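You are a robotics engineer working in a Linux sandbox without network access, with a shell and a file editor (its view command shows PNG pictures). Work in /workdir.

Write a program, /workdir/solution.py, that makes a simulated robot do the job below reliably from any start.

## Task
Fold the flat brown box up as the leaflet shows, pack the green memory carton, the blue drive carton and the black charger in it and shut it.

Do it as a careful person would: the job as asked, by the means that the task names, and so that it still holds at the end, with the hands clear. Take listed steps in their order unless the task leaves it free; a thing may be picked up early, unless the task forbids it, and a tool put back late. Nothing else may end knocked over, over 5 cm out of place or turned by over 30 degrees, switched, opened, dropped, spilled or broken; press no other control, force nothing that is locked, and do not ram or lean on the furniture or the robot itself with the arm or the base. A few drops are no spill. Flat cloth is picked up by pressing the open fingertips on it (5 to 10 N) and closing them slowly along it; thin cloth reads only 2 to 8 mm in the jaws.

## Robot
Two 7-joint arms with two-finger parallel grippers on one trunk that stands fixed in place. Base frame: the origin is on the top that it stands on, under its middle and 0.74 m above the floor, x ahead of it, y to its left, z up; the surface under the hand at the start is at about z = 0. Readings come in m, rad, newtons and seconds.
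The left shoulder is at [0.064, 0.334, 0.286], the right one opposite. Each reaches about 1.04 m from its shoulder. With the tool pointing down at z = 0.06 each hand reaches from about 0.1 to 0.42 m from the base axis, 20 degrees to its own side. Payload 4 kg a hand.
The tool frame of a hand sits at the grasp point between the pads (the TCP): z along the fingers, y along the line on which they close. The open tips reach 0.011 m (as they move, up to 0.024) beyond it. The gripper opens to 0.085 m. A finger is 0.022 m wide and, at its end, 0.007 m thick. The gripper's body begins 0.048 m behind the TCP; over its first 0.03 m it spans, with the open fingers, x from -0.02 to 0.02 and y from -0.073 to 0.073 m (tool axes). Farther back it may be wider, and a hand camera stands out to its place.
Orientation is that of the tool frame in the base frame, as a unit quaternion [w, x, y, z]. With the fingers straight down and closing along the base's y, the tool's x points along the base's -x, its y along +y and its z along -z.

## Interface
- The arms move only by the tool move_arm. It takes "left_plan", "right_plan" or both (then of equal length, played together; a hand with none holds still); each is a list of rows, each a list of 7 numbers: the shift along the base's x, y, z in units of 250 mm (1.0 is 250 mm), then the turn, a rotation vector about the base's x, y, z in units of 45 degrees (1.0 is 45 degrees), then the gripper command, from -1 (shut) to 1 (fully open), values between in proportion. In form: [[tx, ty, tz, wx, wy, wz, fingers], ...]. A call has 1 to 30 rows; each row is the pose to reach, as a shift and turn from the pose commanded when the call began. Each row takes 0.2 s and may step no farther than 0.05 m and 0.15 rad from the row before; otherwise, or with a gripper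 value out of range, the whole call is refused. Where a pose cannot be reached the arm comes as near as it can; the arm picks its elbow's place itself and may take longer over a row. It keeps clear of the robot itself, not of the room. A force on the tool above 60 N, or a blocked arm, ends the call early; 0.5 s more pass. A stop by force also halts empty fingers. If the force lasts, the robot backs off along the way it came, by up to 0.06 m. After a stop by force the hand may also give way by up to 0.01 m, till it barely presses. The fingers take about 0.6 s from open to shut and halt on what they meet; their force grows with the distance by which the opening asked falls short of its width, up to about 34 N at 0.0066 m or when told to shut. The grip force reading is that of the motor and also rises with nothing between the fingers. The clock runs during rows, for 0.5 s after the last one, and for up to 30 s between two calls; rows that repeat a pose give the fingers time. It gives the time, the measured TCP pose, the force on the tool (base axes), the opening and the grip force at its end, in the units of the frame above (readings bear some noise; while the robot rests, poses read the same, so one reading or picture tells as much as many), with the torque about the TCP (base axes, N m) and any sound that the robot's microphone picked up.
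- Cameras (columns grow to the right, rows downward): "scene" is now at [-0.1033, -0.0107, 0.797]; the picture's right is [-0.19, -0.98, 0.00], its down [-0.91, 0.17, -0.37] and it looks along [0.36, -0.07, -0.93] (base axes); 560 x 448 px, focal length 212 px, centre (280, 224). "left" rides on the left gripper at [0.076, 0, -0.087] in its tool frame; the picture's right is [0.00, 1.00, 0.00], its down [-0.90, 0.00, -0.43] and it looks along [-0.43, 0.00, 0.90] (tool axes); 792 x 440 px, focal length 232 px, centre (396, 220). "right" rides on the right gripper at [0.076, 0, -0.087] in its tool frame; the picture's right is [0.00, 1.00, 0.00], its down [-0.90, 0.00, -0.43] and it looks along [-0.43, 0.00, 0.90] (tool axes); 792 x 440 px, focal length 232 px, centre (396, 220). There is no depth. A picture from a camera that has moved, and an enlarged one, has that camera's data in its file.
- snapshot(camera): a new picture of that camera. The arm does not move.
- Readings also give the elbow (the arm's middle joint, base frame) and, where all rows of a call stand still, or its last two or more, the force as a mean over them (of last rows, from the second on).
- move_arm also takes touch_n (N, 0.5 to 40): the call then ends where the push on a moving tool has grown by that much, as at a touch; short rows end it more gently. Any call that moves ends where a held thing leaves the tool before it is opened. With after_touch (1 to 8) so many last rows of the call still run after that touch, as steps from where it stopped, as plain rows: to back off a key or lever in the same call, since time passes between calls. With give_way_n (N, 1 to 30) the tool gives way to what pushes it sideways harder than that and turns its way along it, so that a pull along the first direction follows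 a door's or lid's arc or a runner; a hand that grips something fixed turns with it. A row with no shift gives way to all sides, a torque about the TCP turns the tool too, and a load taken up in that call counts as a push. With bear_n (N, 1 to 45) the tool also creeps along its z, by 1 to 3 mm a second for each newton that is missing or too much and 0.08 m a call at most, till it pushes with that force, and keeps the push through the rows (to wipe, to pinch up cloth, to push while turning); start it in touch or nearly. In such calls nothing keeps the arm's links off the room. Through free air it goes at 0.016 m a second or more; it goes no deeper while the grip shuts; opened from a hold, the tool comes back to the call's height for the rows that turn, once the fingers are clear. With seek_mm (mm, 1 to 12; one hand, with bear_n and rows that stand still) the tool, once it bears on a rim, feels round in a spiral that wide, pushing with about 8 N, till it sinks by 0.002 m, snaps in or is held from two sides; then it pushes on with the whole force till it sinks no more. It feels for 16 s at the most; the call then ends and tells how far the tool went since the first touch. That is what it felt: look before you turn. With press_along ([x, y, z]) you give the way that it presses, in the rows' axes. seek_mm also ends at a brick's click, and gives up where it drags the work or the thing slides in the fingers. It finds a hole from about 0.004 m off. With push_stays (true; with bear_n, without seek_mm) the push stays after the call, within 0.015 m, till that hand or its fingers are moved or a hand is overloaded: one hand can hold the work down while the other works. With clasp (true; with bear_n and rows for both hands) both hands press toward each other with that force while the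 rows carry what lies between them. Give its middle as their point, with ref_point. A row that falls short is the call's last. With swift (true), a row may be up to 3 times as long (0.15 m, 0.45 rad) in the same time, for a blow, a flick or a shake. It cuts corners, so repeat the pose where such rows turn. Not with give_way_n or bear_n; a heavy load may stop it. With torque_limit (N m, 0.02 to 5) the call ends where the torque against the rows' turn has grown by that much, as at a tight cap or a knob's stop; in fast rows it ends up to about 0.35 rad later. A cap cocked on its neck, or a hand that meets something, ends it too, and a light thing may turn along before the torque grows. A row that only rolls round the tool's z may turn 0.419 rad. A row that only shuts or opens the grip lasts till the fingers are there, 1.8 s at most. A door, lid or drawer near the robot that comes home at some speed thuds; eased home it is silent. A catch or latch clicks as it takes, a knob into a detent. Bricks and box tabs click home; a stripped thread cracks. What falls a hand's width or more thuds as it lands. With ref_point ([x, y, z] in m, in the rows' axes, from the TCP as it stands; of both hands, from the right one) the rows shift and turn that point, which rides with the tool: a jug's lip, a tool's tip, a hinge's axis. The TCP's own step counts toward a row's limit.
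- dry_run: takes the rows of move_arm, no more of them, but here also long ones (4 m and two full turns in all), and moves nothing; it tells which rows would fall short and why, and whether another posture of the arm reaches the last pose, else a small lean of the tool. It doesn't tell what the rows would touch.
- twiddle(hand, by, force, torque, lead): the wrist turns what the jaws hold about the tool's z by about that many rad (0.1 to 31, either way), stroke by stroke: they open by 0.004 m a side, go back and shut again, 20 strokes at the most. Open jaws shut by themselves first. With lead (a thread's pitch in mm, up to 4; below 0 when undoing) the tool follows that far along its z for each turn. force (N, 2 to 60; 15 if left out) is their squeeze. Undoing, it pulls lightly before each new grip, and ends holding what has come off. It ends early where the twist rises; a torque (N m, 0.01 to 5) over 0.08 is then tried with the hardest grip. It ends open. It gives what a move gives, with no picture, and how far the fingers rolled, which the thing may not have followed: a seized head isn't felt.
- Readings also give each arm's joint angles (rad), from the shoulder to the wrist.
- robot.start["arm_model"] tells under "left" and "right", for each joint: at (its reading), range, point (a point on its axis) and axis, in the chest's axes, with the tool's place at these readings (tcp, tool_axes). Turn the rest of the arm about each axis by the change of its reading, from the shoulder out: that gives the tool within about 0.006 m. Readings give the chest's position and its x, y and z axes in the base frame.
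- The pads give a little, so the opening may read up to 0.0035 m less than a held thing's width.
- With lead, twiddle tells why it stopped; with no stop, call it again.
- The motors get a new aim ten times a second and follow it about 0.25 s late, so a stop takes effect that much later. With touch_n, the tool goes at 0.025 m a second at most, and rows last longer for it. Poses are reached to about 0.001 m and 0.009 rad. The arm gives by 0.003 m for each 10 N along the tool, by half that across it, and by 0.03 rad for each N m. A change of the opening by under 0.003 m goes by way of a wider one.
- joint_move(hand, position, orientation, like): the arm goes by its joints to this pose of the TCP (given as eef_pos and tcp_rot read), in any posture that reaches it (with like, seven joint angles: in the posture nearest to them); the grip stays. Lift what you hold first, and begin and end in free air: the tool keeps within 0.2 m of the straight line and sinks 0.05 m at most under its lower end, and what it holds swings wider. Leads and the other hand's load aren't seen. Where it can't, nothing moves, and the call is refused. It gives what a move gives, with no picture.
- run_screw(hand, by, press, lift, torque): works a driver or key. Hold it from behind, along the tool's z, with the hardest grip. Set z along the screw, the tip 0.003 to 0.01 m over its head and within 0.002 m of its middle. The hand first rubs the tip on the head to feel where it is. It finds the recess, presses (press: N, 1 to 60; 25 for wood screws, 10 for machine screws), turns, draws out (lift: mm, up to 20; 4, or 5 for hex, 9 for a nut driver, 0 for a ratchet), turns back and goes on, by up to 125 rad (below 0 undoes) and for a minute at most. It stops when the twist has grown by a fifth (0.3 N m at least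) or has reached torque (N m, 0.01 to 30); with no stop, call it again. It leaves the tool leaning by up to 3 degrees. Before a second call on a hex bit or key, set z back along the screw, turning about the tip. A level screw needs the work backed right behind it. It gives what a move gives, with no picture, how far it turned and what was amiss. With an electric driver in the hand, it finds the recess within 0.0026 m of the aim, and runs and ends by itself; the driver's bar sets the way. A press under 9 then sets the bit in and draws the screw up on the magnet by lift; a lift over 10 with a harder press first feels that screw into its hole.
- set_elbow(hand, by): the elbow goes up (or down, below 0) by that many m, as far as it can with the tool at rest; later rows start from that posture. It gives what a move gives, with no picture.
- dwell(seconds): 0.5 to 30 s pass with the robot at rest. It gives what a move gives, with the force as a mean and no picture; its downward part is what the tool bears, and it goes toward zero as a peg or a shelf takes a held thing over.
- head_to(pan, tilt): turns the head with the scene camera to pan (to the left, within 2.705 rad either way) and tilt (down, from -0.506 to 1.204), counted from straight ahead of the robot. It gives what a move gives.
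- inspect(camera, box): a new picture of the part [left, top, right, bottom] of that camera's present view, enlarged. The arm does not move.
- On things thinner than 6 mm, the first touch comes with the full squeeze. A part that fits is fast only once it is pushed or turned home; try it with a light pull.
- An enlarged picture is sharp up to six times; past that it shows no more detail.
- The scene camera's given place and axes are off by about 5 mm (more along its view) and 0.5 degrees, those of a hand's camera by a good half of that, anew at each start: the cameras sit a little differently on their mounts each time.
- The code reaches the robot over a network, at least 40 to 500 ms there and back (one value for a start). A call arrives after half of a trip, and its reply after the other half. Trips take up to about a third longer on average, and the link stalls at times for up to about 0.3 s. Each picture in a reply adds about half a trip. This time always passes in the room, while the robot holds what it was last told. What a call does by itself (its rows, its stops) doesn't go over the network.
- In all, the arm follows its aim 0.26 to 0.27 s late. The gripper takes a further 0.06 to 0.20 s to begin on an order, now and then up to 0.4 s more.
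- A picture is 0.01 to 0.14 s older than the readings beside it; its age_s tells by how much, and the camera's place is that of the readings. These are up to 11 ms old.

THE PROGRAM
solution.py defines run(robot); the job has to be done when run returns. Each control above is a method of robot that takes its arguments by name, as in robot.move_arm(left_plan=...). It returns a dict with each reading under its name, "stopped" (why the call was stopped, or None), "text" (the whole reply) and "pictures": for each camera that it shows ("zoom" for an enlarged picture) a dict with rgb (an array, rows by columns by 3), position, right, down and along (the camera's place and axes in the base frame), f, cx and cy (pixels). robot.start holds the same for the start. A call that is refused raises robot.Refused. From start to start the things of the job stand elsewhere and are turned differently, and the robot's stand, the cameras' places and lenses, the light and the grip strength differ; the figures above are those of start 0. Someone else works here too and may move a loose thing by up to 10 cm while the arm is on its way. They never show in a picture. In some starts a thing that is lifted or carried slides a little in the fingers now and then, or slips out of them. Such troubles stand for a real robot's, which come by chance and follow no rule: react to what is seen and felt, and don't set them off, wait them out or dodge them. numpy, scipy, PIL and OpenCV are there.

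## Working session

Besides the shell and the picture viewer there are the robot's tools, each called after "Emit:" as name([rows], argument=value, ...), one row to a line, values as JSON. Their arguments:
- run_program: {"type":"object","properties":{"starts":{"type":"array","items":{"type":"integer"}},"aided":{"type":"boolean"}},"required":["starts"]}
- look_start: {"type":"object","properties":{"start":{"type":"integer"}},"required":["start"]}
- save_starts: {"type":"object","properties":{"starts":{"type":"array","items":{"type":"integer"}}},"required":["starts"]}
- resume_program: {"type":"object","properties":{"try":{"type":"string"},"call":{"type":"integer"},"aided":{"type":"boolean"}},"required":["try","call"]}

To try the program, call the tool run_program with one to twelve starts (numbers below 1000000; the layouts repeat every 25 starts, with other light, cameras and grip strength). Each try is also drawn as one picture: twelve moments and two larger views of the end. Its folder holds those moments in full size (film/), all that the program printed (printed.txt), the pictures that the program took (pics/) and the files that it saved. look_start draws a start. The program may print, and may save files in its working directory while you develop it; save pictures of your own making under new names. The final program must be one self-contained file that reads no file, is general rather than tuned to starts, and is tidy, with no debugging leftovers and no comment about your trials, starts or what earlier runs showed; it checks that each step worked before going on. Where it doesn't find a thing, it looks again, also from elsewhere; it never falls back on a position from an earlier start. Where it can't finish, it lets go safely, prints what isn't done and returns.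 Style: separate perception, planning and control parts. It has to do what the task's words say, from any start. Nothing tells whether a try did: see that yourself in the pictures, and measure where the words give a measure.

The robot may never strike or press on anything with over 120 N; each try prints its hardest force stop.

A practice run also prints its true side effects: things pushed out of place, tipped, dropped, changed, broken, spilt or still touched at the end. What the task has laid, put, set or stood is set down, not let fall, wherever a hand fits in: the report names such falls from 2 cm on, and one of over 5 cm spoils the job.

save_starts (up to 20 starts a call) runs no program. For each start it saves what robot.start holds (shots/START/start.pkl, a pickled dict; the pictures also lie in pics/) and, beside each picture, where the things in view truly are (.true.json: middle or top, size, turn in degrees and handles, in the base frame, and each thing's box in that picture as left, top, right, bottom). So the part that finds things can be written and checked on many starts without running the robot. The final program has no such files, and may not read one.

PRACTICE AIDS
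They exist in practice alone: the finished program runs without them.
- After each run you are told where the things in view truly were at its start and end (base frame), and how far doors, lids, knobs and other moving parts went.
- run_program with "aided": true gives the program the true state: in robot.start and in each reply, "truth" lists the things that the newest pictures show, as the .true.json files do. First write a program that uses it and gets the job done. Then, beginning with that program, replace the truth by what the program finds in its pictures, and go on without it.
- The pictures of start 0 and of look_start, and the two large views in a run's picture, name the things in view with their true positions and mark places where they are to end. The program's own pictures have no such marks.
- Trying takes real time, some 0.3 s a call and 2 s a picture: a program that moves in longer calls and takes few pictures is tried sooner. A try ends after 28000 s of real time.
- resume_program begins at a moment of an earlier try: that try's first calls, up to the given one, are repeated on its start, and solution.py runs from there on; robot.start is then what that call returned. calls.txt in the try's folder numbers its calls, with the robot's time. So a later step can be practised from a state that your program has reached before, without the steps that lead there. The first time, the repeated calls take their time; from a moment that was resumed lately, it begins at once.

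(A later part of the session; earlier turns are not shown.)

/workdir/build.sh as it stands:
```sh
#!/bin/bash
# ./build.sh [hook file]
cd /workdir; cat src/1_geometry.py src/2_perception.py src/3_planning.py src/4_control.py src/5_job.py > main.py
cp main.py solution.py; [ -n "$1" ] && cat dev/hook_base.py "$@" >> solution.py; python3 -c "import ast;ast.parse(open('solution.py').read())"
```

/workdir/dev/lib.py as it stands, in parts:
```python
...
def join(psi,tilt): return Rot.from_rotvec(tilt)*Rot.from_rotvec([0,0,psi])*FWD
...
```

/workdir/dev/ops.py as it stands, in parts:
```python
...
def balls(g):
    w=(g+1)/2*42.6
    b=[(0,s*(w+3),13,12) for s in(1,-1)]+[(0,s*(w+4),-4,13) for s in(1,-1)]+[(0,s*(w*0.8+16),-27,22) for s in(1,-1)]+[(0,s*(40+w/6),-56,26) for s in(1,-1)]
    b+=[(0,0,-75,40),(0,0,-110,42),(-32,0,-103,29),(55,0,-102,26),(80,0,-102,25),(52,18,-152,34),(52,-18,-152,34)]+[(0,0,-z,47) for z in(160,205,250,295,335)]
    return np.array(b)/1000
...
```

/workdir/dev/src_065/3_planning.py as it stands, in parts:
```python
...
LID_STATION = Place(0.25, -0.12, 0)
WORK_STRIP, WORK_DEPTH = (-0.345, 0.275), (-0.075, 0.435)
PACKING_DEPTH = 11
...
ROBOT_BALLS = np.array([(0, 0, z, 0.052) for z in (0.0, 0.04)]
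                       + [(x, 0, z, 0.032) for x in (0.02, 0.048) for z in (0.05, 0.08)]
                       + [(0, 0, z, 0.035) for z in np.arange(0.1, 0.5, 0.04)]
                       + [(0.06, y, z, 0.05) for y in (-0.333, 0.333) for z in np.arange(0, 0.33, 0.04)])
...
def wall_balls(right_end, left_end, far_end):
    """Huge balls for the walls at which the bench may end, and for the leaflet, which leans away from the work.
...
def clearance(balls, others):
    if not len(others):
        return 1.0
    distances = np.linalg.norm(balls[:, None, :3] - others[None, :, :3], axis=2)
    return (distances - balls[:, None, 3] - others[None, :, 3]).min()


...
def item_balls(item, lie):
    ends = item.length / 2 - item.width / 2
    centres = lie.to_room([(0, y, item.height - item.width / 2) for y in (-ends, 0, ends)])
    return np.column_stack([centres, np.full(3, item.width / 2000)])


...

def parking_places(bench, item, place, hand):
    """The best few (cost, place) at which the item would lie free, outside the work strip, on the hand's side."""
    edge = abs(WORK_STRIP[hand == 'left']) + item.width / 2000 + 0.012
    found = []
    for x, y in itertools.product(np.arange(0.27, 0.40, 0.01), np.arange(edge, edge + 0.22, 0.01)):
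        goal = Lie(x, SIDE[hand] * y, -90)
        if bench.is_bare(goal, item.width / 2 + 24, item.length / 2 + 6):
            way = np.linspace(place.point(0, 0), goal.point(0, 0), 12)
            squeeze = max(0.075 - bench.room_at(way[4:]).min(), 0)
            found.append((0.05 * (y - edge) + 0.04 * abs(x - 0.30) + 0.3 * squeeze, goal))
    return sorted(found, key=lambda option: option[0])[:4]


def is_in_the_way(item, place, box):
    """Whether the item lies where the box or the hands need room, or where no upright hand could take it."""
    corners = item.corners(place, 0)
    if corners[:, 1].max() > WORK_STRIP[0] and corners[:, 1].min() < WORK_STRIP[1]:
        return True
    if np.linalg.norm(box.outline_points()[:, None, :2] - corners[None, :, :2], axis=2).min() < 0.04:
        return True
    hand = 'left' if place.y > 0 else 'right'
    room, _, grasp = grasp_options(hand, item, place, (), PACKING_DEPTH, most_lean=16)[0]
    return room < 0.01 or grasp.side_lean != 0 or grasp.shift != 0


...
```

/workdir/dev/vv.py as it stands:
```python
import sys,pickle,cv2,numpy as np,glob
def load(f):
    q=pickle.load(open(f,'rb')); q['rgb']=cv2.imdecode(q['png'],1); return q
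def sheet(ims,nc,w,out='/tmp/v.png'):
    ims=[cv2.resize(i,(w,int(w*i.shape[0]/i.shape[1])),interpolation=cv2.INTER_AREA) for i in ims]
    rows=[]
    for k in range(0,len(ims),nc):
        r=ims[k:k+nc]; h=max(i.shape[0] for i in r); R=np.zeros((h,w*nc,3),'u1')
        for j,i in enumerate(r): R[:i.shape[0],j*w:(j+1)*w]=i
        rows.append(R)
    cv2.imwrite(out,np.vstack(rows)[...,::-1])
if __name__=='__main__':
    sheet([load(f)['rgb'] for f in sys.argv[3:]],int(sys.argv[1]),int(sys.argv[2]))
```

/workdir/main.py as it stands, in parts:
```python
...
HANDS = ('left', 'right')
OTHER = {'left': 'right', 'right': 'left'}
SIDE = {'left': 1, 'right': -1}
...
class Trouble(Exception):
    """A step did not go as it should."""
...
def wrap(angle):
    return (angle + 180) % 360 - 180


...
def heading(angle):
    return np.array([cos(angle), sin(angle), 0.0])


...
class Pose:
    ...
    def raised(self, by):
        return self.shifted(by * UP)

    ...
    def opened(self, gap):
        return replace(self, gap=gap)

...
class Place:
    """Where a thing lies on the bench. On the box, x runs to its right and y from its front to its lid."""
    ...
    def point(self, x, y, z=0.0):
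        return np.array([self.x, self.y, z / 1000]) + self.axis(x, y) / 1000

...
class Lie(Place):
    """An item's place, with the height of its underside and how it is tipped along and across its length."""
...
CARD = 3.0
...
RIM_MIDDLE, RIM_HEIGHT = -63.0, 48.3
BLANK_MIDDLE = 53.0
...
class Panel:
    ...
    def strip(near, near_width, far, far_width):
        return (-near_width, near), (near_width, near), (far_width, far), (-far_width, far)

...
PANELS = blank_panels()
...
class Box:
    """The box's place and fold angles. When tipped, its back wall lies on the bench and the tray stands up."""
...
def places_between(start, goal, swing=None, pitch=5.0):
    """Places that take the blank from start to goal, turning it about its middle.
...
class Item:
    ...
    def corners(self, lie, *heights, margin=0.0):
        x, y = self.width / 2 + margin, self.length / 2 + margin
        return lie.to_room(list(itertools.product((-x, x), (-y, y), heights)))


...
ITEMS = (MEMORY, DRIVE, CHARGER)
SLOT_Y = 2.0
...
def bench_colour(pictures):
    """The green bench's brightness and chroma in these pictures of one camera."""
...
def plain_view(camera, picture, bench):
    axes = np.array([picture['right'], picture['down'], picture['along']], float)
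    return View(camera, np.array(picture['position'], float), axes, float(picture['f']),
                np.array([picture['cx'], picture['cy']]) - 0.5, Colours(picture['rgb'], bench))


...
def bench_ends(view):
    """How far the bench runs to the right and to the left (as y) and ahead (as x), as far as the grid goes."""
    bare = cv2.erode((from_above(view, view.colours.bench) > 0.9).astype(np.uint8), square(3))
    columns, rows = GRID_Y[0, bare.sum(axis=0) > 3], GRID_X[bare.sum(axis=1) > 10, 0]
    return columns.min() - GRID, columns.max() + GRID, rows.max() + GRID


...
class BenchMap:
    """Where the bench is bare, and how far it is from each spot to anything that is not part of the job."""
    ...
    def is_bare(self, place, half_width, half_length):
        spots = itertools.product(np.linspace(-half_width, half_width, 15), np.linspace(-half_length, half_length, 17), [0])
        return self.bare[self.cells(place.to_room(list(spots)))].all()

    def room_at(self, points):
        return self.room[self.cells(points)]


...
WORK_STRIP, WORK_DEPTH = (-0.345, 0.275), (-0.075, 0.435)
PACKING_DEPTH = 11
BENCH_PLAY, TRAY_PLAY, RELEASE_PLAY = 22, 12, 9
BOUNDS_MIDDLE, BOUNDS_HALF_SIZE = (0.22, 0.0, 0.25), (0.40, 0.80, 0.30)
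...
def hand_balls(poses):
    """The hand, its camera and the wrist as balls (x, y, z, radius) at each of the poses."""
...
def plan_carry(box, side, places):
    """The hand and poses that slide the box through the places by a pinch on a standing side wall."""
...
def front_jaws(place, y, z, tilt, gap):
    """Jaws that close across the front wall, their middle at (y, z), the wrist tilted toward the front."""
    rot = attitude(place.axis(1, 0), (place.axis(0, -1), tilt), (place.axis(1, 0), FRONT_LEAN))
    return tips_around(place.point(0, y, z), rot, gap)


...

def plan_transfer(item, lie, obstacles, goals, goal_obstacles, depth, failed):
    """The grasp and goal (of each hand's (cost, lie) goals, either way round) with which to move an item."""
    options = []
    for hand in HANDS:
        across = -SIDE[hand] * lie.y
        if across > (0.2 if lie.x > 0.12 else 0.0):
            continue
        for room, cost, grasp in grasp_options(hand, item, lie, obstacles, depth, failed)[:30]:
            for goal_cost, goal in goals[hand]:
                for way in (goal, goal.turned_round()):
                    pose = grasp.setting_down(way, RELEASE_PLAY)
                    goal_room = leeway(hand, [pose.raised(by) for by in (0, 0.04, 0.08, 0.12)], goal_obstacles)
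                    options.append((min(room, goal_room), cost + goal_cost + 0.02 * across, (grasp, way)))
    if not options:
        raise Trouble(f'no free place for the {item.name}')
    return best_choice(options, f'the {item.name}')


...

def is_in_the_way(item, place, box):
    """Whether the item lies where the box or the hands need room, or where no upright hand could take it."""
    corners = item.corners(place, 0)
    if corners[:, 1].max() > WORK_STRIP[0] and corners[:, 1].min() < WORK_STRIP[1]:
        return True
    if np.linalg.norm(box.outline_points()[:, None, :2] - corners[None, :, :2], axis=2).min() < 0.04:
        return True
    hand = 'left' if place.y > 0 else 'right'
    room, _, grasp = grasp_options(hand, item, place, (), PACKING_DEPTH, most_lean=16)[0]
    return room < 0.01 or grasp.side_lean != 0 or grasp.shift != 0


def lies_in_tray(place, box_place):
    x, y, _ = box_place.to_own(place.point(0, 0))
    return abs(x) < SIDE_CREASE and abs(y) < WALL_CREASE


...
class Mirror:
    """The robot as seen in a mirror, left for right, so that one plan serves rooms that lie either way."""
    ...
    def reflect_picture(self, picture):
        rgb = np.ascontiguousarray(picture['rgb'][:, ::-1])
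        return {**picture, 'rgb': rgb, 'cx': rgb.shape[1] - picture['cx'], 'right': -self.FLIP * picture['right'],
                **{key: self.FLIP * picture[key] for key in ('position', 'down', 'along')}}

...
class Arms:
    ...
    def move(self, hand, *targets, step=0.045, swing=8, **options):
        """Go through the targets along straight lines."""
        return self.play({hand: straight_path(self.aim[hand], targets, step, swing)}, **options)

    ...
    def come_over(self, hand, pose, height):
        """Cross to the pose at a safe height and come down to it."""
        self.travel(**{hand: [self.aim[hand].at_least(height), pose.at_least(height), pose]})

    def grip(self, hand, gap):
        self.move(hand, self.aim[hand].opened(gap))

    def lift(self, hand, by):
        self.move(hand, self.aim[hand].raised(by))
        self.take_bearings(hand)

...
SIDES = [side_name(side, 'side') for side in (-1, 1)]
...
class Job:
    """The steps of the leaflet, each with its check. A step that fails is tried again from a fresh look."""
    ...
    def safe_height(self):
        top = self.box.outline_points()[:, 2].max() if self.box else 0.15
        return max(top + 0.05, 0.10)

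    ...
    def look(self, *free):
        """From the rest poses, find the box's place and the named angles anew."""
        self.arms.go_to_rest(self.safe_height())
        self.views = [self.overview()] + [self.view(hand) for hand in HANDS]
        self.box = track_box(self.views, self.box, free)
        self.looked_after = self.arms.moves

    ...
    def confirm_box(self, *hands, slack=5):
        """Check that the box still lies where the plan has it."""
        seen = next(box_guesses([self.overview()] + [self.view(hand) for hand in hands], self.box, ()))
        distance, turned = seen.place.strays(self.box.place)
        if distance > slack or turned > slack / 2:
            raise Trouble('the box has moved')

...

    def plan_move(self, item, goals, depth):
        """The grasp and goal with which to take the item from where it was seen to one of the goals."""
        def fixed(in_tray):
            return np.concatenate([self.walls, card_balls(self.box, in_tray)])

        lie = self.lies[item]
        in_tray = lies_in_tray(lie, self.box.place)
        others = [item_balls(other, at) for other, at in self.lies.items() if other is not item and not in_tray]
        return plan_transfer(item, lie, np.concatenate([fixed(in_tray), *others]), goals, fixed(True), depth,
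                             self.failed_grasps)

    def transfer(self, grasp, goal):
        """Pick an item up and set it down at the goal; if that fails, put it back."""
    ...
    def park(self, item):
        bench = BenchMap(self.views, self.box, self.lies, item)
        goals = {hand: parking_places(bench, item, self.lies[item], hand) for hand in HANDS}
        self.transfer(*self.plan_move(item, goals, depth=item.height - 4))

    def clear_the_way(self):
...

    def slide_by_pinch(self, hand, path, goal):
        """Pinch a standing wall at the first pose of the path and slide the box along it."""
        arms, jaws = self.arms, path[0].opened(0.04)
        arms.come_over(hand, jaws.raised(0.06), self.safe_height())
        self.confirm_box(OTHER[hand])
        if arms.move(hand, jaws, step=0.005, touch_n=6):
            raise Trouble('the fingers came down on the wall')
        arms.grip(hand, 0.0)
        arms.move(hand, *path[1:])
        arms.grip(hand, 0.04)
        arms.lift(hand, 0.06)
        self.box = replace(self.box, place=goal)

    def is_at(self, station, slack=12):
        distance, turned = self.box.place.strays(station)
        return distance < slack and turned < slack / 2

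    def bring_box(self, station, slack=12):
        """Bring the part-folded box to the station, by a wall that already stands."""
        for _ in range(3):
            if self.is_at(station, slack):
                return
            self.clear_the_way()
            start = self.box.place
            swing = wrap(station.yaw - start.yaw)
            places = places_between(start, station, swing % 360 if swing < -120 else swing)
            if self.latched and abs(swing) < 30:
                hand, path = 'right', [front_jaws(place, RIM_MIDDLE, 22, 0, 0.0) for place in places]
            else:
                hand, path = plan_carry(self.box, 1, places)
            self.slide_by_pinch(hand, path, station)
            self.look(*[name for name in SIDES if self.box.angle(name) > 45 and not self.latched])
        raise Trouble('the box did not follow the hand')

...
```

View /tmp/v.png

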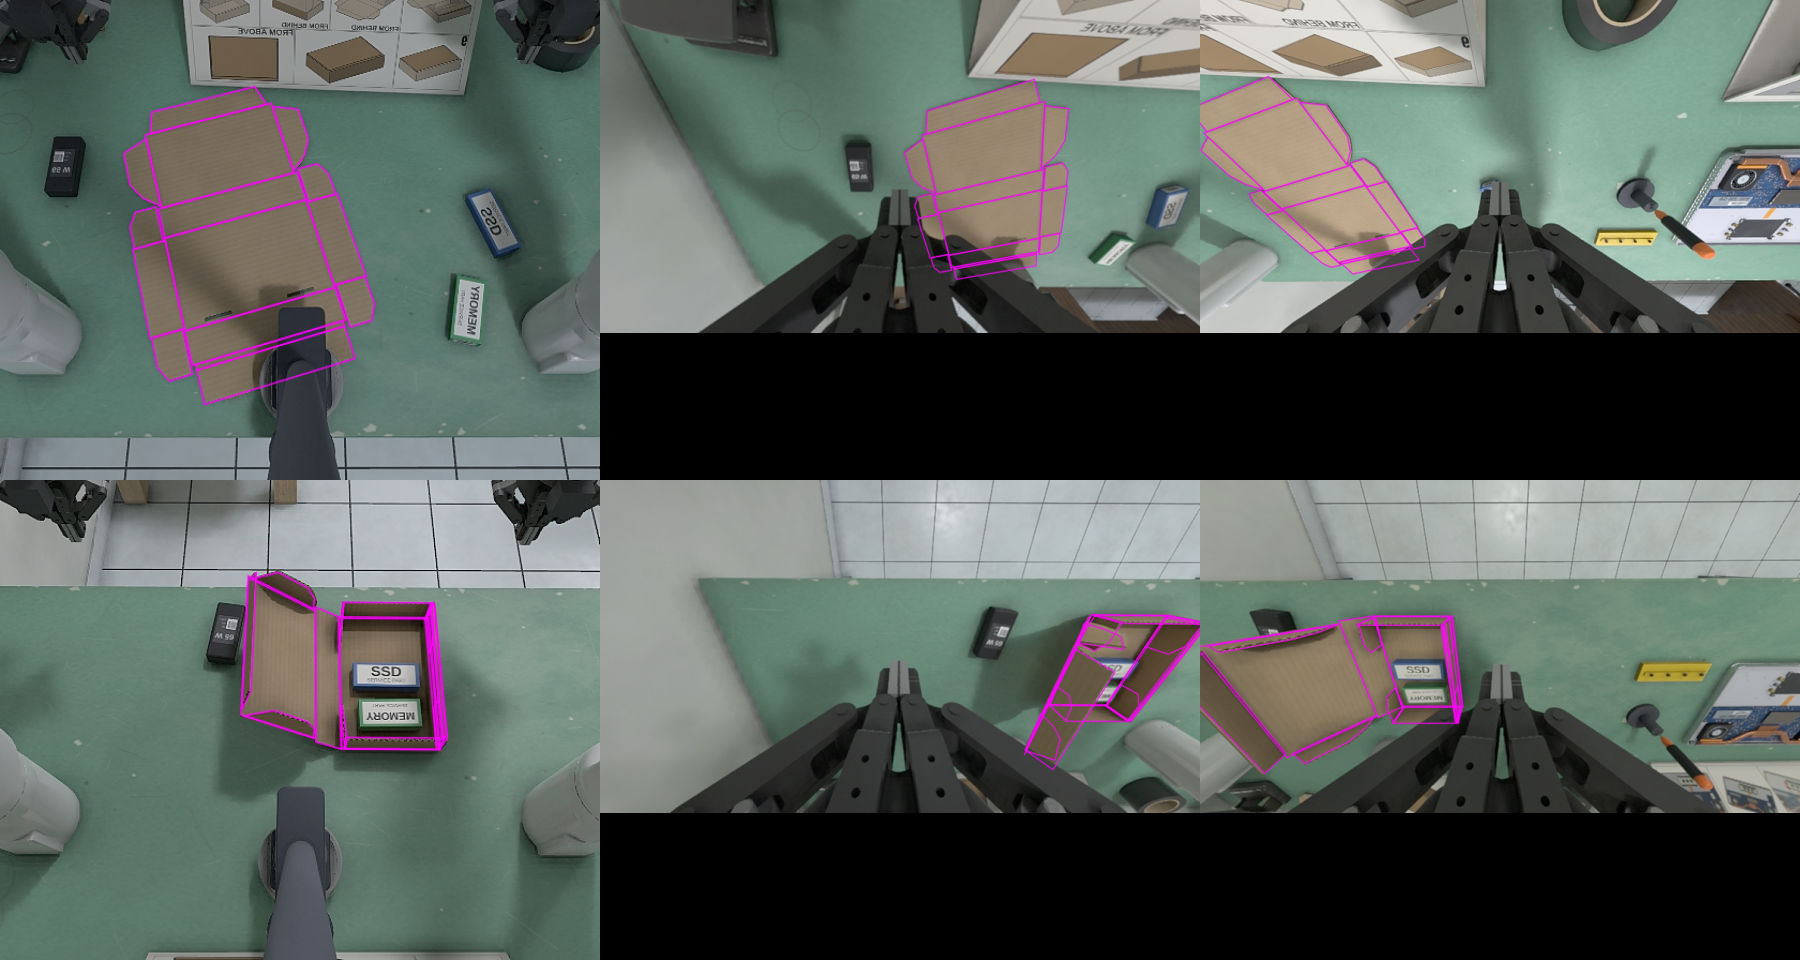

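```bash
cd /workdir; python3 - <<'E'
import re
p='src/3_planning.py'; s=open(p).read()
old=s[s.index('def parking_places'):s.index('def is_in_the_way')]
new='''def parking_places(bench, item, lie, hand):
    """The best few (cost, lie) at which the item would lie free, outside the work strip, on the hand's side."""
    places = []
    for yaw, extra_cost, count in ((-90, 0.0, 4), (0, 0.008, 2), (-45, 0.008, 2), (45, 0.008, 2)):
        edge = abs(WORK_STRIP[hand == 'left']) + item.corners(Place(0, 0, yaw), 0)[:, 1].max() + 0.012
        found = []
        for x, y in itertools.product(np.arange(0.27, 0.40, 0.01), np.arange(edge, edge + 0.22, 0.01)):
            goal = Lie(x, SIDE[hand] * y, yaw)
            if bench.is_bare(goal, item.width / 2 + 24, item.length / 2 + 6):
                way = np.linspace(lie.point(0, 0), goal.point(0, 0), 12)
                squeeze = max(0.075 - bench.room_at(way[4:]).min(), 0)
                found.append((extra_cost + 0.05 * (y - edge) + 0.04 * abs(x - 0.30) + 0.3 * squeeze, goal))
        places += sorted(found, key=lambda option: option[0])[:count]
    return places


'''
open(p,'w').write(s.replace(old,new))
E
./build.sh; cat > /tmp/mc.py <<'E'
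import sys; sys.path.insert(0,'/workdir/dev')
from looks import *
import json, main
from multiprocessing import Pool
def layout(s):
    st=pickle.load(open('/workdir/shots/%d/start.pkl'%s,'rb')); T={}
    for f in glob.glob('/workdir/shots/%d/pics/*.true.json'%s):
        d=json.load(open(f)); d=d if isinstance(d,list) else d.get('things',d)
        for t in d: T[t['name']]=t
    mir=s in (0,1,5,8,11,18,20); P=dict(st['pictures'])
    if mir: P={OTHER.get(c,c):Mirror.reflect_picture(Mirror,p) for c,p in P.items()}
    V=[plain_view(c,P[c],bench_colour([P[c]])) for c in ('scene','left','right') if c=='scene']
    for c in HANDS:
        try: V.append(plain_view(c,P[c],bench_colour([P[c]])))
        except Trouble: pass
    pl=lambda t,a=0:(t['centre'][0],-t['centre'][1] if mir else t['centre'][1],(180-t['yaw'] if mir else t['yaw'])+a)
    b=Box(Place(*pl(T['flat brown box'])))
    lies={it:Lie(*pl(T[it.name],90*(T[it.name]['size'][0]>T[it.name]['size'][1]))) for it in ITEMS if it.name in T}
    return V,b,lies,wall_balls(*bench_ends(V[0]))
def trial(a):
    s,k=a; V,b,lies,walls=layout(s); rng=np.random.default_rng(1000*s+k); first=dict(lies); moved=''
    if k:
        for _ in range(200):
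            it=list(lies)[rng.integers(len(lies))]; l=lies[it]; d=rng.uniform(0.03,0.1)*heading(rng.uniform(0,360))
            n=Lie(l.x+d[0],l.y+d[1],l.yaw+rng.uniform(-25,25))
            bm=BenchMap(V,b,first,it)
            if bm.is_bare(n,it.width/2+3,it.length/2+3) and clearance(item_balls(it,n),ROBOT_BALLS)>0.005: lies[it]=n; moved='%s %.3f %.3f %.0f'%(it.name[:3],n.x,n.y,n.yaw); break
    j=Job.__new__(Job); j.views=V; j.box=b; j.walls=walls; j.lies=lies; j.failed_grasps=[]; o=[]
    try:
        for _ in range(7):
            bl=[i for i in lies if is_in_the_way(i,lies[i],b)]
            if not bl: break
            it=max(bl,key=lambda i:lies[i].x+0.5*abs(lies[i].y))
            bench=BenchMap(V,b,lies,it); goals={h:parking_places(bench,it,lies[it],h) for h in HANDS}
            g,goal=j.plan_move(it,goals,it.height-4); lies[it]=goal; o.append('%s:%s l%d->%.2f,%.2f,%.0f'%(it.name[:3],g.hand[0],g.lean,goal.x,goal.y,wrap(goal.yaw)))
        else: raise Trouble('loop')
        j.box=Box(LID_STATION,{**{n:90 for n in PANELS if n!='base'},'back wall':35,'lid':5,'lid flap':57})
        for it in list(lies):
            x,y,_=LID_STATION.point(it.slot,SLOT_Y)
            g,goal=j.plan_move(it,dict.fromkeys(HANDS,[(0.0,Lie(x,y,0,CARD))]),PACKING_DEPTH); lies[it]=goal; o.append('P%s:%s l%d'%(it.name[:3],g.hand[0],g.lean))
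    except Trouble as t: o.append('FAIL %s'%t)
    return s,k,moved,o
if __name__=='__main__':
    n=int(sys.argv[1]); t0=time.time()
    with Pool(os.cpu_count()) as p: R=p.map(trial,[(s,k) for s in range(25) for k in range(n)],1)
    for s,k,m,o in R:
        if (k==0 and n==1) or 'FAIL' in o[-1]: print(s,k,m,' '.join(o))
    print(sum('FAIL' in r[3][-1] for r in R),len(R),time.time()-t0)
E
nproc; OMP_NUM_THREADS=1 timeout 550 python3 /tmp/mc.py 1
```

```text
2
0 0  blu:r l0->0.32,-0.38,-90 bla:l l40->0.37,0.35,0 bla:l l4->0.30,0.37,-90 gre:l l0->0.32,0.45,-90 Pgre:l l0 Pblu:r l0 Pbla:l l4
1 0  blu:r l20->0.30,-0.38,-90 bla:l l4->0.30,0.31,-90 Pblu:r l4 Pbla:l l4
2 0  bla:l l20->0.30,0.38,-90 gre:r l4->0.30,-0.38,-90 blu:r l-8->0.30,-0.45,90 Pgre:r l4 Pblu:r l0 Pbla:l l4
3 0  blu:r l-32->0.30,-0.38,90 bla:l l44->0.30,0.31,-90 gre:r l-20->0.36,-0.45,90 Pgre:r l-4 Pblu:r l-4 Pbla:l l4
4 0  bla:l l-4->0.30,0.31,90 gre:r l-28->0.30,-0.38,90 blu:r l24->0.29,-0.45,-90 Pgre:r l-4 Pblu:r l4 Pbla:l l-4
5 0  bla:l l-20->0.30,0.34,90 blu:r l-20->0.30,-0.38,90 gre:r l44->0.27,-0.46,-180 Pgre:r l8 Pblu:r l-4 Pbla:l l-4
6 0  gre:r l-32->0.30,-0.38,90 bla:l l-8->0.30,0.31,90 blu:r l24->0.35,-0.45,-90 Pgre:r l-4 Pblu:r l0 Pbla:l l-4
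7 0  bla:l l-32->0.30,0.31,90 gre:r l-28->0.30,-0.38,90 blu:r l40->0.31,-0.45,-90 Pgre:r l-4 Pblu:r l0 Pbla:l l-4
8 0  bla:l l36->0.30,0.36,0 blu:r l-8->0.32,-0.38,90 gre:r l32->0.39,-0.45,135 Pgre:r l4 Pblu:r l0 Pbla:l l16
9 0  gre:r l-32->0.30,-0.38,90 blu:r l24->0.31,-0.45,-90 Pgre:r l-4 Pblu:r l0 Pbla:l l12
10 0  gre:r l4->0.30,-0.38,-90 blu:r l-28->0.31,-0.45,90 bla:l l24->0.30,0.31,-90 Pgre:r l4 Pblu:r l0 Pbla:l l4
11 0  blu:r l-4->0.30,-0.38,90 bla:l l20->0.30,0.31,-90 gre:r l-28->0.29,-0.45,90 Pgre:r l0 Pblu:r l-4 Pbla:l l4
12 0  bla:l l-4->0.30,0.31,90 gre:r l8->0.30,-0.38,-90 blu:r l-24->0.36,-0.45,90 Pgre:r l4 Pblu:r l0 Pbla:l l-4
13 0  bla:l l-28->0.30,0.35,90 gre:r l16->0.30,-0.38,-90 blu:r l-24->0.31,-0.45,90 Pgre:r l4 Pblu:r l0 Pbla:l l-4
14 0  gre:r l4->0.30,-0.38,-90 blu:r l24->0.35,-0.46,-90 bla:l l28->0.30,0.31,-90 Pgre:r l4 Pblu:r l0 Pbla:l l4
15 0  gre:r l-8->0.30,-0.38,90 blu:r l-24->0.35,-0.45,90 bla:l l32->0.30,0.31,-90 Pgre:r l-4 Pblu:r l0 Pbla:l l4
16 0  gre:r l32->0.28,-0.42,-90 bla:l l-20->0.30,0.31,90 blu:r l32->0.30,-0.49,-90 Pgre:r l4 Pblu:r l0 Pbla:l l-4
17 0  bla:l l20->0.30,0.31,-90 gre:r l40->0.30,-0.38,-90 blu:r l12->0.30,-0.45,-90 Pgre:r l4 Pblu:r l0 Pbla:l l4
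18 0  blu:r l-28->0.36,-0.40,0 bla:l l24->0.29,0.31,-90 gre:r l-44->0.29,-0.40,0 Pgre:r l-8 Pblu:r l0 Pbla:l l8
19 0  blu:r l-20->0.30,-0.38,90 bla:l l24->0.30,0.31,-90 gre:r l36->0.31,-0.53,-90 Pgre:r l4 Pblu:r l-4 Pbla:l l4
20 0  blu:r l0->0.35,-0.38,-90 bla:l l28->0.29,0.31,-90 Pgre:r l-4 Pblu:r l0 Pbla:l l8
21 0  gre:r l-16->0.30,-0.38,90 blu:r l-40->0.31,-0.45,90 bla:l l8->0.30,0.31,-90 Pgre:r l-4 Pblu:r l0 Pbla:l l4
22 0  gre:r l-12->0.30,-0.38,90 blu:r l-32->0.32,-0.45,90 bla:l l-28->0.30,0.31,90 Pgre:r l-4 Pblu:r l0 Pbla:l l-4
23 0  gre:r l-4->0.30,-0.38,90 bla:l l-28->0.30,0.31,90 blu:r l40->0.30,-0.45,-90 Pgre:r l-4 Pblu:r l0 Pbla:l l-4
24 0  gre:r l20->0.30,-0.38,-90 bla:l l28->0.30,0.31,-90 blu:r l20->0.30,-0.50,-90 Pgre:r l4 Pblu:r l0 Pbla:l l4
0 25 207.91254591941833
```

```bash
cd /workdir; python3 - <<'E'
p='src/2_perception.py'; s=open(p).read()
s+='''
    def crowding(self, balls):
        """How far, in metres, the lower of these balls reach over things that are not part of the job."""
        low = balls[balls[:, 2] - balls[:, 3] < 0.16]
        return max((low[:, 3] + 0.015 - self.room_at(low)).max(), 0.0)
'''
open(p,'w').write(s)
p='src/3_planning.py'; s=open(p).read()
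s=s.replace('''def plan_transfer(item, lie, obstacles, goals, goal_obstacles, depth, failed):
    """The grasp and goal (of each hand's (cost, lie) goals, either way round) with which to move an item."""''',
'''def plan_transfer(item, lie, obstacles, goals, goal_obstacles, depth, failed, bench=None):
    """The grasp and goal (of each hand's (cost, lie) goals, either way round) with which to move an item.

    Given a map of the bench, the hand also shuns what stands about the goal.
    """''')
s=s.replace('''                    options.append((min(room, goal_room), cost + goal_cost + 0.02 * across, (grasp, way)))''',
'''                    crowding = bench.crowding(hand_balls([pose])) if bench else 0.0
                    options.append((min(room, goal_room), cost + goal_cost + 0.02 * across + 0.3 * crowding, (grasp, way)))''')
s=s.replace('''def is_in_the_way(''','''def retreat_from(lie):
    """A place near the lid station at which the box leaves the most room round something that lies there."""
    places = [replace(LID_STATION, x=LID_STATION.x + x, y=LID_STATION.y + y)
              for x, y in itertools.product((-0.03, 0.03), (-0.085, 0.085))]
    return max(places, key=lambda place: np.linalg.norm(place.point(0, BLANK_MIDDLE) - lie.point(0, 0)))


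def is_in_the_way(''')
open(p,'w').write(s)
p='src/5_job.py'; s=open(p).read()
s=s.replace('def plan_move(self, item, goals, depth):','def plan_move(self, item, goals, depth, bench=None):')
s=s.replace('''                             self.failed_grasps)''','''                             self.failed_grasps, bench)''')
s=s.replace('''        bench = BenchMap(self.views, self.box, self.lies, item)
        goals = {hand: parking_places(bench, item, self.lies[item], hand) for hand in HANDS}
        self.transfer(*self.plan_move(item, goals, depth=item.height - 4))
''','''        """Set the item down outside the work strip. If the box leaves no room to take it, slide the box away first."""
        lie, bench = self.lies[item], BenchMap(self.views, self.box, self.lies, item)
        goals = {hand: parking_places(bench, item, lie, hand) for hand in HANDS}
        try:
            plan = self.plan_move(item, goals, item.height - 4, bench)
        except Trouble:
            if self.latched and not self.box.tipped and not lies_in_tray(lie, self.box.place):
                self.slide_box(retreat_from(lie))
            raise
        self.transfer(*plan)
''')
old=s[s.index('    def slide_by_pinch'):s.index('    def is_at')]
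new='''    def slide_box(self, goal):
        """Pinch a wall that stands and slide the box to the goal by it."""
        arms, start = self.arms, self.box.place
        swing = wrap(goal.yaw - start.yaw)
        places = places_between(start, goal, swing % 360 if swing < -120 else swing)
        if self.latched and abs(swing) < 30:
            hand, path = 'right', [front_jaws(place, RIM_MIDDLE, ABOVE_ITEMS, 0, 0.0) for place in places]
        else:
            hand, path = plan_carry(self.box, 1, places)
        jaws = path[0].opened(0.04)
        arms.come_over(hand, jaws.raised(0.06), self.safe_height())
        self.confirm_box(OTHER[hand])
        if arms.move(hand, jaws, step=0.005, touch_n=6):
            raise Trouble('the fingers came down on the wall')
        arms.grip(hand, 0.0)
        arms.move(hand, *path[1:])
        arms.grip(hand, 0.04)
        arms.lift(hand, 0.06)
        self.box = replace(self.box, place=goal)

'''
s=s.replace(old,new)
old=s[s.index('            start = self.box.place\n            swing = wrap(station'):s.index("            self.look(*[name for name in SIDES if")]
s=s.replace(old,'            self.slide_box(station)\n')
open(p,'w').write(s)
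p='src/3_planning.py'; s=open(p).read()
s=s.replace('PACKING_DEPTH = 11\n','PACKING_DEPTH, ABOVE_ITEMS = 11, 33\n')
open(p,'w').write(s)
E
./build.sh; sed -i 's/g,goal=j.plan_move(it,goals,it.height-4)/g,goal=j.plan_move(it,goals,it.height-4,bench)/' /tmp/mc.py
cp main.py /tmp/main_mc.py; (OMP_NUM_THREADS=1 timeout 1500 python3 /tmp/mc.py 1 > /tmp/mc1.txt 2>&1 &) 
cat /tmp/curl.py; python3 /tmp/curl.py 065; ./lg.sh 065_start121 10 28 190
```

```text
import glob,re,sys
for f in sorted(glob.glob('/workdir/runs/%s*/log.txt'%sys.argv[1])):
    L=open(f).read().split('\n'); on=False;last=None
    for i,l in enumerate(L):
        if l.startswith('[9]'): on=True
        if l.startswith('[11]'): break
        if on and 'wedge' in l and 'dwel' in l: last=l
        if on and 'raise_front' in l and last:
            F=min([eval(x) for x in re.findall(r'F(\[[^\]]*\])',last)],key=lambda f:f[2]); G=re.findall(r'F(\[[^\]]*\])',l); last=None
            print(f[14:-8],F,G[0],*re.findall(r'(?:iw|wt|fw)=\d+',l),'rest',*re.findall(r'(?:iw|wt|fw)=\d+',L[i+2]))
        if 'dwel bend_inner' in l: print('    bend',re.findall(r'<[^t]*',l))
        if 'click' in l: print('    click',l.split()[2],re.findall(r'<[^t]*',l))
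065_start101 [2, 10, 6] [1,11,7] wt=37 iw=15 rest wt=16 iw=3
    bend ['<90.4 91.1 4.8 ']
    click press_wall_top:1946 ['<89.5 81.1 97.9 ']
065_start114 [2, -16, 1] [0,-8,5] iw=15 wt=41 rest iw=0 wt=19
    bend ['<86.8 95.1 7.0 ']
    click press_wall_top:1946 ['<89.4 80.8 98.1 ']
065_start116 [2, -12, 6] [-1,-10,7] iw=16 wt=40 rest iw=3 wt=18
    bend ['<88.0 93.4 5.8 ']
    click press_wall_top:1946 ['<89.5 80.5 98.5 ']
065_start117 [2, -14, 0] [0,-8,4] iw=15 wt=39 fw=2 rest iw=0 wt=19
065_start117 [3, -13, 4] [1,-4,2] iw=10 wt=41 fw=8 rest iw=0 wt=20
    bend ['<88.9 90.7 7.3 ']
    click press_wall_top:1946 ['<89.4 80.5 98.4 ']
065_start121 [1, -10, 7] [-1,-9,8] iw=15 wt=40 rest iw=3 wt=18
    bend ['<93.7 64.9 5.4 ']
    bend ['<79.0 88.3 23.0 ']
    click press_wall_top:1946 ['<89.5 80.8 98.2 ']
065_start123 [1, -13, 2] [1,-8,4] iw=15 wt=43 rest iw=0 wt=21
    bend ['<89.7 91.9 5.1 ']
    click press_wall_top:1946 ['<89.5 80.5 98.4 ']
065_start124 [1, -11, 4] [0,-7,4] iw=16 wt=40 rest iw=3 wt=19
    bend ['<94.2 70.7 3.5 ']
    bend ['<49.2 65.7 56.7 ']
    click squeeze_front:1936 ['<90.0 80.0 100.5 ']
[10] #211 t410 r450 roll the inner wall over and latch it
212 hold:1781 l[250,-2,42] F[0,1,0] g0.1 | [0.242, -0.04] 0.0 <51.4 14.4 -1.2 tab -117.4,85.1> ff25
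213 hold:1781 l[251,-2,29] F[0,0,2] g0.1 stopped in row 6 (left hand): the force on the tool changed by as much | [0.242, -0.04] 0.0 <51.4 14.4 -1.2 tab -117.4,85.1> ff25
214 hold:1781 l[251,-2,28] F[-1,1,13] g0.1 | [0.242, -0.04] 0.0 <51.4 14.4 -1.2 tab -117.4,85.1> ff21
217 bend_inner_wall:1896 r[246,-198,82] F[0,-1,0] g0.0 | [0.242, -0.04] 0.0 <51.4 14.4 -1.2 tab -117.4,85.1> ff25
218 bend_inner_wall:1897 r[250,-147,94] F[0,0,0] g0.0 | [0.242, -0.04] 0.0 rfe=81 <64.8 20.1 1.3 tab -89.4,95.7> ff25
219 bend_inner_wall:1899 r[250,-100,77] F[-1,1,22] g0.0 | [0.242, -0.04] 0.0 rfe=114 rs=79 lfe=114 <94.1 60.2 6.9 tab -13.0,64.7> ff21
220 dwel bend_inner_wall:1900 l[251,-2,28] F[1,4,35] g0.1 r[250,-100,76] F[-2,1,21] g0.0 | [0.242, -0.04] 0.0 <93.7 64.9 5.4 tab -12.5,62.0> ff22
221 bend_inner_wall:1901 r[249,-196,122] F[0,0,-1] g0.0 | [0.242, -0.04] 0.0 rfe=80 lfe=87 <53.6 34.6 1.5 tab -93.7,91.3> ff25
222 roll_inner_wall:1906 r[246,-187,64] F[-1,0,0] g39.9 | [0.242, -0.04] 0.0 <53.6 34.6 1.5 tab -93.7,91.3> ff0
223 roll_inner_wall:1911 r[247,-90,60] F[-4,-7,9] g44.7 | [0.242, -0.04] 0.0 rfe=121 lfe=120 <94.4 60.9 6.2 tab -12.7,64.3> ff5
224 roll_inner_wall:1911 r[248,-90,40] F[-5,-14,33] g50.0 | [0.242, -0.04] 0.0 rfe=133 lfe=126 ls=78 <96.1 51.5 25.2 tab -9.8,56.1> ff10
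225 squeeze_front:1923 r[248,-90,39] F[-8,-3,24] g50.0 | [0.242, -0.04] 0.0 rfe=129 <95.6 52.1 26.4 tab -10.0,55.1> ff10
226 squeeze_front:1923 r[248,-90,38] F[-5,-1,14] g50.0 | [0.242, -0.04] 0.0 <95.2 53.3 26.4 tab -10.2,54.4> ff9
227 squeeze_front:1923 r[248,-93,38] F[-3,1,12] g46.9 | [0.242, -0.04] 0.0 rfe=122 rs=81 lfe=121 ls=81 <89.7 62.6 24.2 tab -14.2,52.9> ff8
228 squeeze_front:1923 r[248,-94,38] F[-2,1,6] g46.9 | [0.242, -0.04] 0.0 <88.8 63.3 24.2 tab -15.0,53.1> ff7
229 let_go:1599 r[248,-94,41] F[0,-4,3] g68.8 | [0.242, -0.04] 0.0 rfe=112 lfe=113 <93.1 60.1 17.3 tab -12.0,57.6> ff0
230 let_go:1600 r[266,-95,85] F[0,0,1] g65.7 | [0.242, -0.04] 0.0 rfe=92 lfe=92 <87.4 45.7 13.9 tab -24.9,77.1> ff0
231 let_go:1605 l[358,272,196] F[0,0,0] g0.1 r[360,-269,213] F[1,0,1] g0.1 | [0.242, -0.025] 1.0 rfe=81 lfe=87 <54.7 34.7 10.5 tab -84.7,91.1> ff25
232 let_go:1605 l[359,270,211] F[-1,0,0] g0.1 | [0.242, -0.025] 1.0 <54.7 34.7 10.5 tab -84.7,91.1> ff25
 #235 look (243,-26,1.2) err 0.7,-0.9,0.2 fw 53/55 wt 44/35 iw 4/10
236 slide_by_pinch:1738 r[343,-24,102] F[0,1,1] g39.9 | [0.242, -0.025] 1.0 <54.7 34.7 10.5 tab -84.7,91.1> ff0
239 slide_by_pinch:1740 r[345,-22,48] F[1,-1,0] g39.9 | [0.242, -0.025] 1.0 <54.7 34.7 10.5 tab -84.7,91.1> ff0
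240 slide_by_pinch:1742 r[345,-22,48] F[0,1,-1] g2.6 | [0.243, -0.025] 1.0 rfe=88 rs=90 <53.6 34.7 10.5 tab -86.4,90.7> ff25
241 slide_by_pinch:1743 r[339,-40,48] F[0,0,0] g2.6 | [0.237, -0.041] 0.0 <53.6 34.7 10.5 tab -86.4,90.7> ff26
242 slide_by_pinch:1744 r[339,-40,48] F[0,1,0] g39.9 | [0.237, -0.041] 0.0 rfe=81 rs=81 <53.6 34.7 10.5 tab -86.4,90.7> ff0
243 slide_by_pinch:1745 r[336,-40,108] F[0,1,0] g39.9 | [0.237, -0.041] 0.0 <53.6 34.7 10.5 tab -86.4,90.7> ff0
244 look:1511 r[363,-269,210] F[1,0,1] g0.0 | [0.237, -0.041] 0.0 <53.6 34.7 10.5 tab -86.4,90.7> ff25
```

```bash
cd /workdir; for r in runs/06[2345]_*; do grep -h -B3 'dwel bend_inner' $r/log.txt | sed -E 's/^[0-9]+ (move|dwel) [a-z_]+:[0-9]+ //; s/l\[[^]]*\] F\[[^]]*\] g[0-9.]+ //; s/g0\.[0-9] *\|//; s/\[0\.[0-9]+, -?0\.[0-9]+\] -?[0-9.]+//; s/tab [^>]*>//; s/ff[0-9]+//; s/ +/ /g' | awk -v r=${r:5} 'NR%5==1{printf "%s %s",r,substr($0,index($0,"<"))} NR%5==3{printf " | %s\n",$0}' ; done | cut -c1-150; grep -h -A4 'bend_inner_wall:1901' runs/065_start11[46]/log.txt runs/065_start101/log.txt | cut -c1-160 | sed 's/ move / /'
```

```text
062_start104 <51.5 19.0 -1.0  | r[248,-99,70] F[0,0,15] lfe=99 rfe=98 ls=92 rs=92 <87.8 95.8 8.3 
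062_start105 <51.6 7.2 5.9  |  | rs=88 ls=88 lfe=90 rfe=89 <85.4 79.8 32.8 
062_start106 <51.3 18.5 -1.0  | r[252,-97,70] F[-2,2,14] rfe=101 rs=91 lfe=103 ls=92 <88.3 93.8 8.2 
062_start108 <51.2 18.6 -1.1  |  | ls=92 rs=92 lfe=99 rfe=98 <86.9 95.9 8.4 
062_start109 <51.2 18.3 -1.1  | r[251,-98,70] F[-1,2,19] lfe=105 rfe=100 rs=91 ls=92 <88.2 93.0 8.1 
062_start20 <51.3 19.1 -1.0  |  | ls=89 rs=89 rfe=100 lfe=100 <87.4 88.7 8.2 
062_start3 <51.2 19.5 -1.2  | r[245,-99,72] F[2,2,14] rfe=106 rs=90 lfe=108 ls=90 <89.9 87.7 7.2 
063_start102 <51.4 5.3 9.9  | r[250,-91,76] F[-3,7,32] lfe=104 ls=81 rfe=95 rs=80 <91.2 22.7 73.7 
063_start102 <51.4 33.0 71.6  | r[250,-96,72] F[0,4,22] ls=86 rs=87 <46.6 34.8 85.6 
063_start102 <52.9 33.8 71.8  | r[249,-98,70] F[-1,3,11] lfe=90 ls=88 rfe=86 rs=89 <42.7 36.7 87.6 
063_start102 <53.0 33.8 72.3  | r[250,-98,72] F[0,1,16] lfe=89 ls=87 rfe=84 rs=88 <44.8 35.5 86.3 
063_start110 <50.8 18.9 -1.1  | r[250,-100,72] F[-1,1,15] lfe=94 ls=89 rfe=100 rs=90 <88.1 88.7 8.5 
063_start111 <51.7 11.4 2.1  |  | rs=91 ls=91 rfe=98 lfe=97 <88.4 89.2 19.3 
063_start113 <51.0 19.4 -1.1  | r[243,-99,70] F[-1,1,17] lfe=99 ls=92 rfe=98 rs=92 <87.9 95.5 8.7 
063_start114 <51.7 4.4 10.3  | r[246,-95,76] F[-2,6,36] lfe=98 rfe=98 <91.6 20.1 76.4 
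063_start114 <50.7 33.6 71.5  | r[247,-99,69] F[-1,2,11] lfe=87 rfe=88 ls=90 rs=90 <43.8 37.1 88.6 
063_start114 <52.0 33.8 71.8  | r[244,-101,69] F[-1,0,11] lfe=88 rfe=89 ls=90 rs=90 <41.0 37.5 88.9 
063_start114 <51.5 33.9 72.0  | r[247,-99,69] F[-2,1,13] lfe=87 rfe=88 ls=90 rs=90 <43.3 37.2 88.6 
063_start115 <51.2 19.1 -1.1  | r[251,-98,70] F[0,0,19] rfe=100 lfe=99 rs=92 ls=92 <86.1 95.8 8.4 
063_start116 <51.3 4.0 10.6  | r[247,-99,77] F[-3,5,33] rfe=92 rs=79 lfe=100 ls=80 <89.6 21.2 74.3 
063_start116 <51.5 33.2 71.1  | r[246,-100,69] F[-1,2,12] rfe=87 rs=90 lfe=88 ls=90 <43.5 37.0 88.6 
063_start116 <50.0 33.7 71.6  | r[244,-100,69] F[1,3,13] rfe=87 rs=90 lfe=88 ls=90 <43.7 37.2 88.4 
063_start116 <51.6 33.8 72.0  | r[245,-102,69] F[0,1,12] rfe=87 rs=91 lfe=88 ls=90 <41.3 37.3 89.1 
063_start118 <51.0 18.1 -1.1  |  | ls=91 rs=90 lfe=103 rfe=98 <87.7 91.1 9.7 
065_start101 <51.2 12.9 0.1  |  | rs=91 ls=91 rfe=114 lfe=113 <90.8 89.5 5.2 
065_start114 <51.0 15.1 -1.2  | r[247,-99,70] F[-1,1,19] lfe=103 rfe=103 ls=92 rs=92 <86.9 94.5 7.5 
065_start116 <51.3 14.6 -1.1  | r[246,-99,71] F[-2,2,17] rfe=107 rs=92 lfe=109 ls=92 <88.3 92.5 6.5 
065_start117 <51.8 15.9 -1.1  | r[247,-95,71] F[-2,1,14] rfe=106 rs=90 lfe=104 ls=90 <89.0 88.6 8.3 
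065_start121 <51.4 14.4 -1.2  | r[250,-100,77] F[-1,1,22] rfe=114 rs=79 lfe=114 <94.1 60.2 6.9 
065_start121 <53.6 34.7 10.5  | r[242,-100,70] F[0,5,17] rfe=89 rs=90 lfe=89 ls=90 <79.1 88.3 23.0 
065_start123 <51.2 16.4 -1.1  | r[250,-100,71] F[-1,3,19] rfe=110 rs=92 lfe=112 ls=92 <90.0 91.2 5.6 
065_start124 <51.8 14.8 -1.1  | r[250,-100,76] F[-1,4,30] rfe=122 rs=79 lfe=122 ls=79 <94.8 65.6 5.1 
065_start124 <54.3 57.0 39.5  | r[250,-99,73] F[0,6,20] rfe=88 rs=90 lfe=88 ls=90 <50.0 65.7 56.5 
219 bend_inner_wall:1901 r[246,-195,117] F[0,0,0] g0.0   | [0.239, -0.039] -1.0 lfe=86 rfe=86 ls=81 rs=82 <52.7 54.0 1.5 tab -77.4,88.2> ff35
220 roll_inner_wall:1906 r[244,-184,58] F[-1,0,-1] g40.2   | [0.239, -0.039] -1.0  <52.7 54.0 1.5 tab -77.4,88.2> ff0
221 roll_inner_wall:1911 r[247,-89,62] F[0,-3,8] g41.0   | [0.239, -0.039] -1.0 lfe=99 rfe=99 ls=91 rs=91 <90.9 92.4 10.6 tab -13.8,35.3> ff3
222 roll_inner_wall:1911 r[245,-88,33] F[0,-6,10] g43.3   | [0.239, -0.039] -1.0 lfe=92 rfe=92 <90.6 99.0 50.7 tab -36.0,5.5> ff6
223 squeeze_front:1923 r[246,-91,32] F[-1,3,1] g32.9 stopped in row 1 (right hand): the held thing left the tool; the comma  | [0.239, -0.039] -1.0  <90.5 
--
219 bend_inner_wall:1901 r[245,-195,119] F[0,0,0] g0.2   | [0.239, -0.04] 0.0 rfe=85 rs=82 lfe=86 ls=81 <53.2 52.6 1.5 tab -77.9,88.7> ff28
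220 roll_inner_wall:1906 r[243,-184,58] F[0,0,0] g39.9   | [0.239, -0.04] 0.0  <53.2 52.6 1.5 tab -77.9,88.7> ff0
221 roll_inner_wall:1911 r[248,-90,60] F[2,-3,8] g41.5   | [0.239, -0.04] 0.0 rfe=98 rs=92 lfe=98 ls=92 <90.8 95.0 11.0 tab -14.5,32.7> ff3
222 roll_inner_wall:1911 r[246,-89,36] F[-1,-6,14] g43.9   | [0.239, -0.04] 0.0 rfe=93 lfe=93 <90.6 99.1 49.5 tab -35.3,5.9> ff8
223 squeeze_front:1923 r[246,-91,36] F[0,-2,10] g40.1   | [0.239, -0.04] 0.0  <90.2 98.6 56.8 tab -40.1,3.6> ff24
--
219 bend_inner_wall:1901 l[249,198,119] F[0,0,0] g0.0   | [0.243, 0.042] 180.0 rs=81 ls=80 rfe=87 lfe=84 <53.1 51.3 2.8 tab -78.2,88.7> ff18
220 roll_inner_wall:1906 l[248,186,56] F[-1,0,0] g40.1   | [0.243, 0.042] 180.0  <53.1 51.3 2.8 tab -78.2,88.7> ff0
221 roll_inner_wall:1911 l[252,91,59] F[1,1,4] g41.2   | [0.243, 0.042] 180.0 rs=91 ls=91 rfe=95 lfe=96 <90.7 96.4 11.7 tab -15.1,31.0> ff1
222 roll_inner_wall:1911 l[251,90,33] F[0,-2,3] g40.8   | [0.243, 0.042] 180.0 rfe=91 lfe=90 <89.2 96.6 36.1 tab -25.6,15.2> ff2
223 squeeze_front:1923 l[251,94,31] F[1,-4,0] g33.2   | [0.243, 0.042] 180.0  <88.2 96.4 51.1 tab -34.7,8.0> ff6
```

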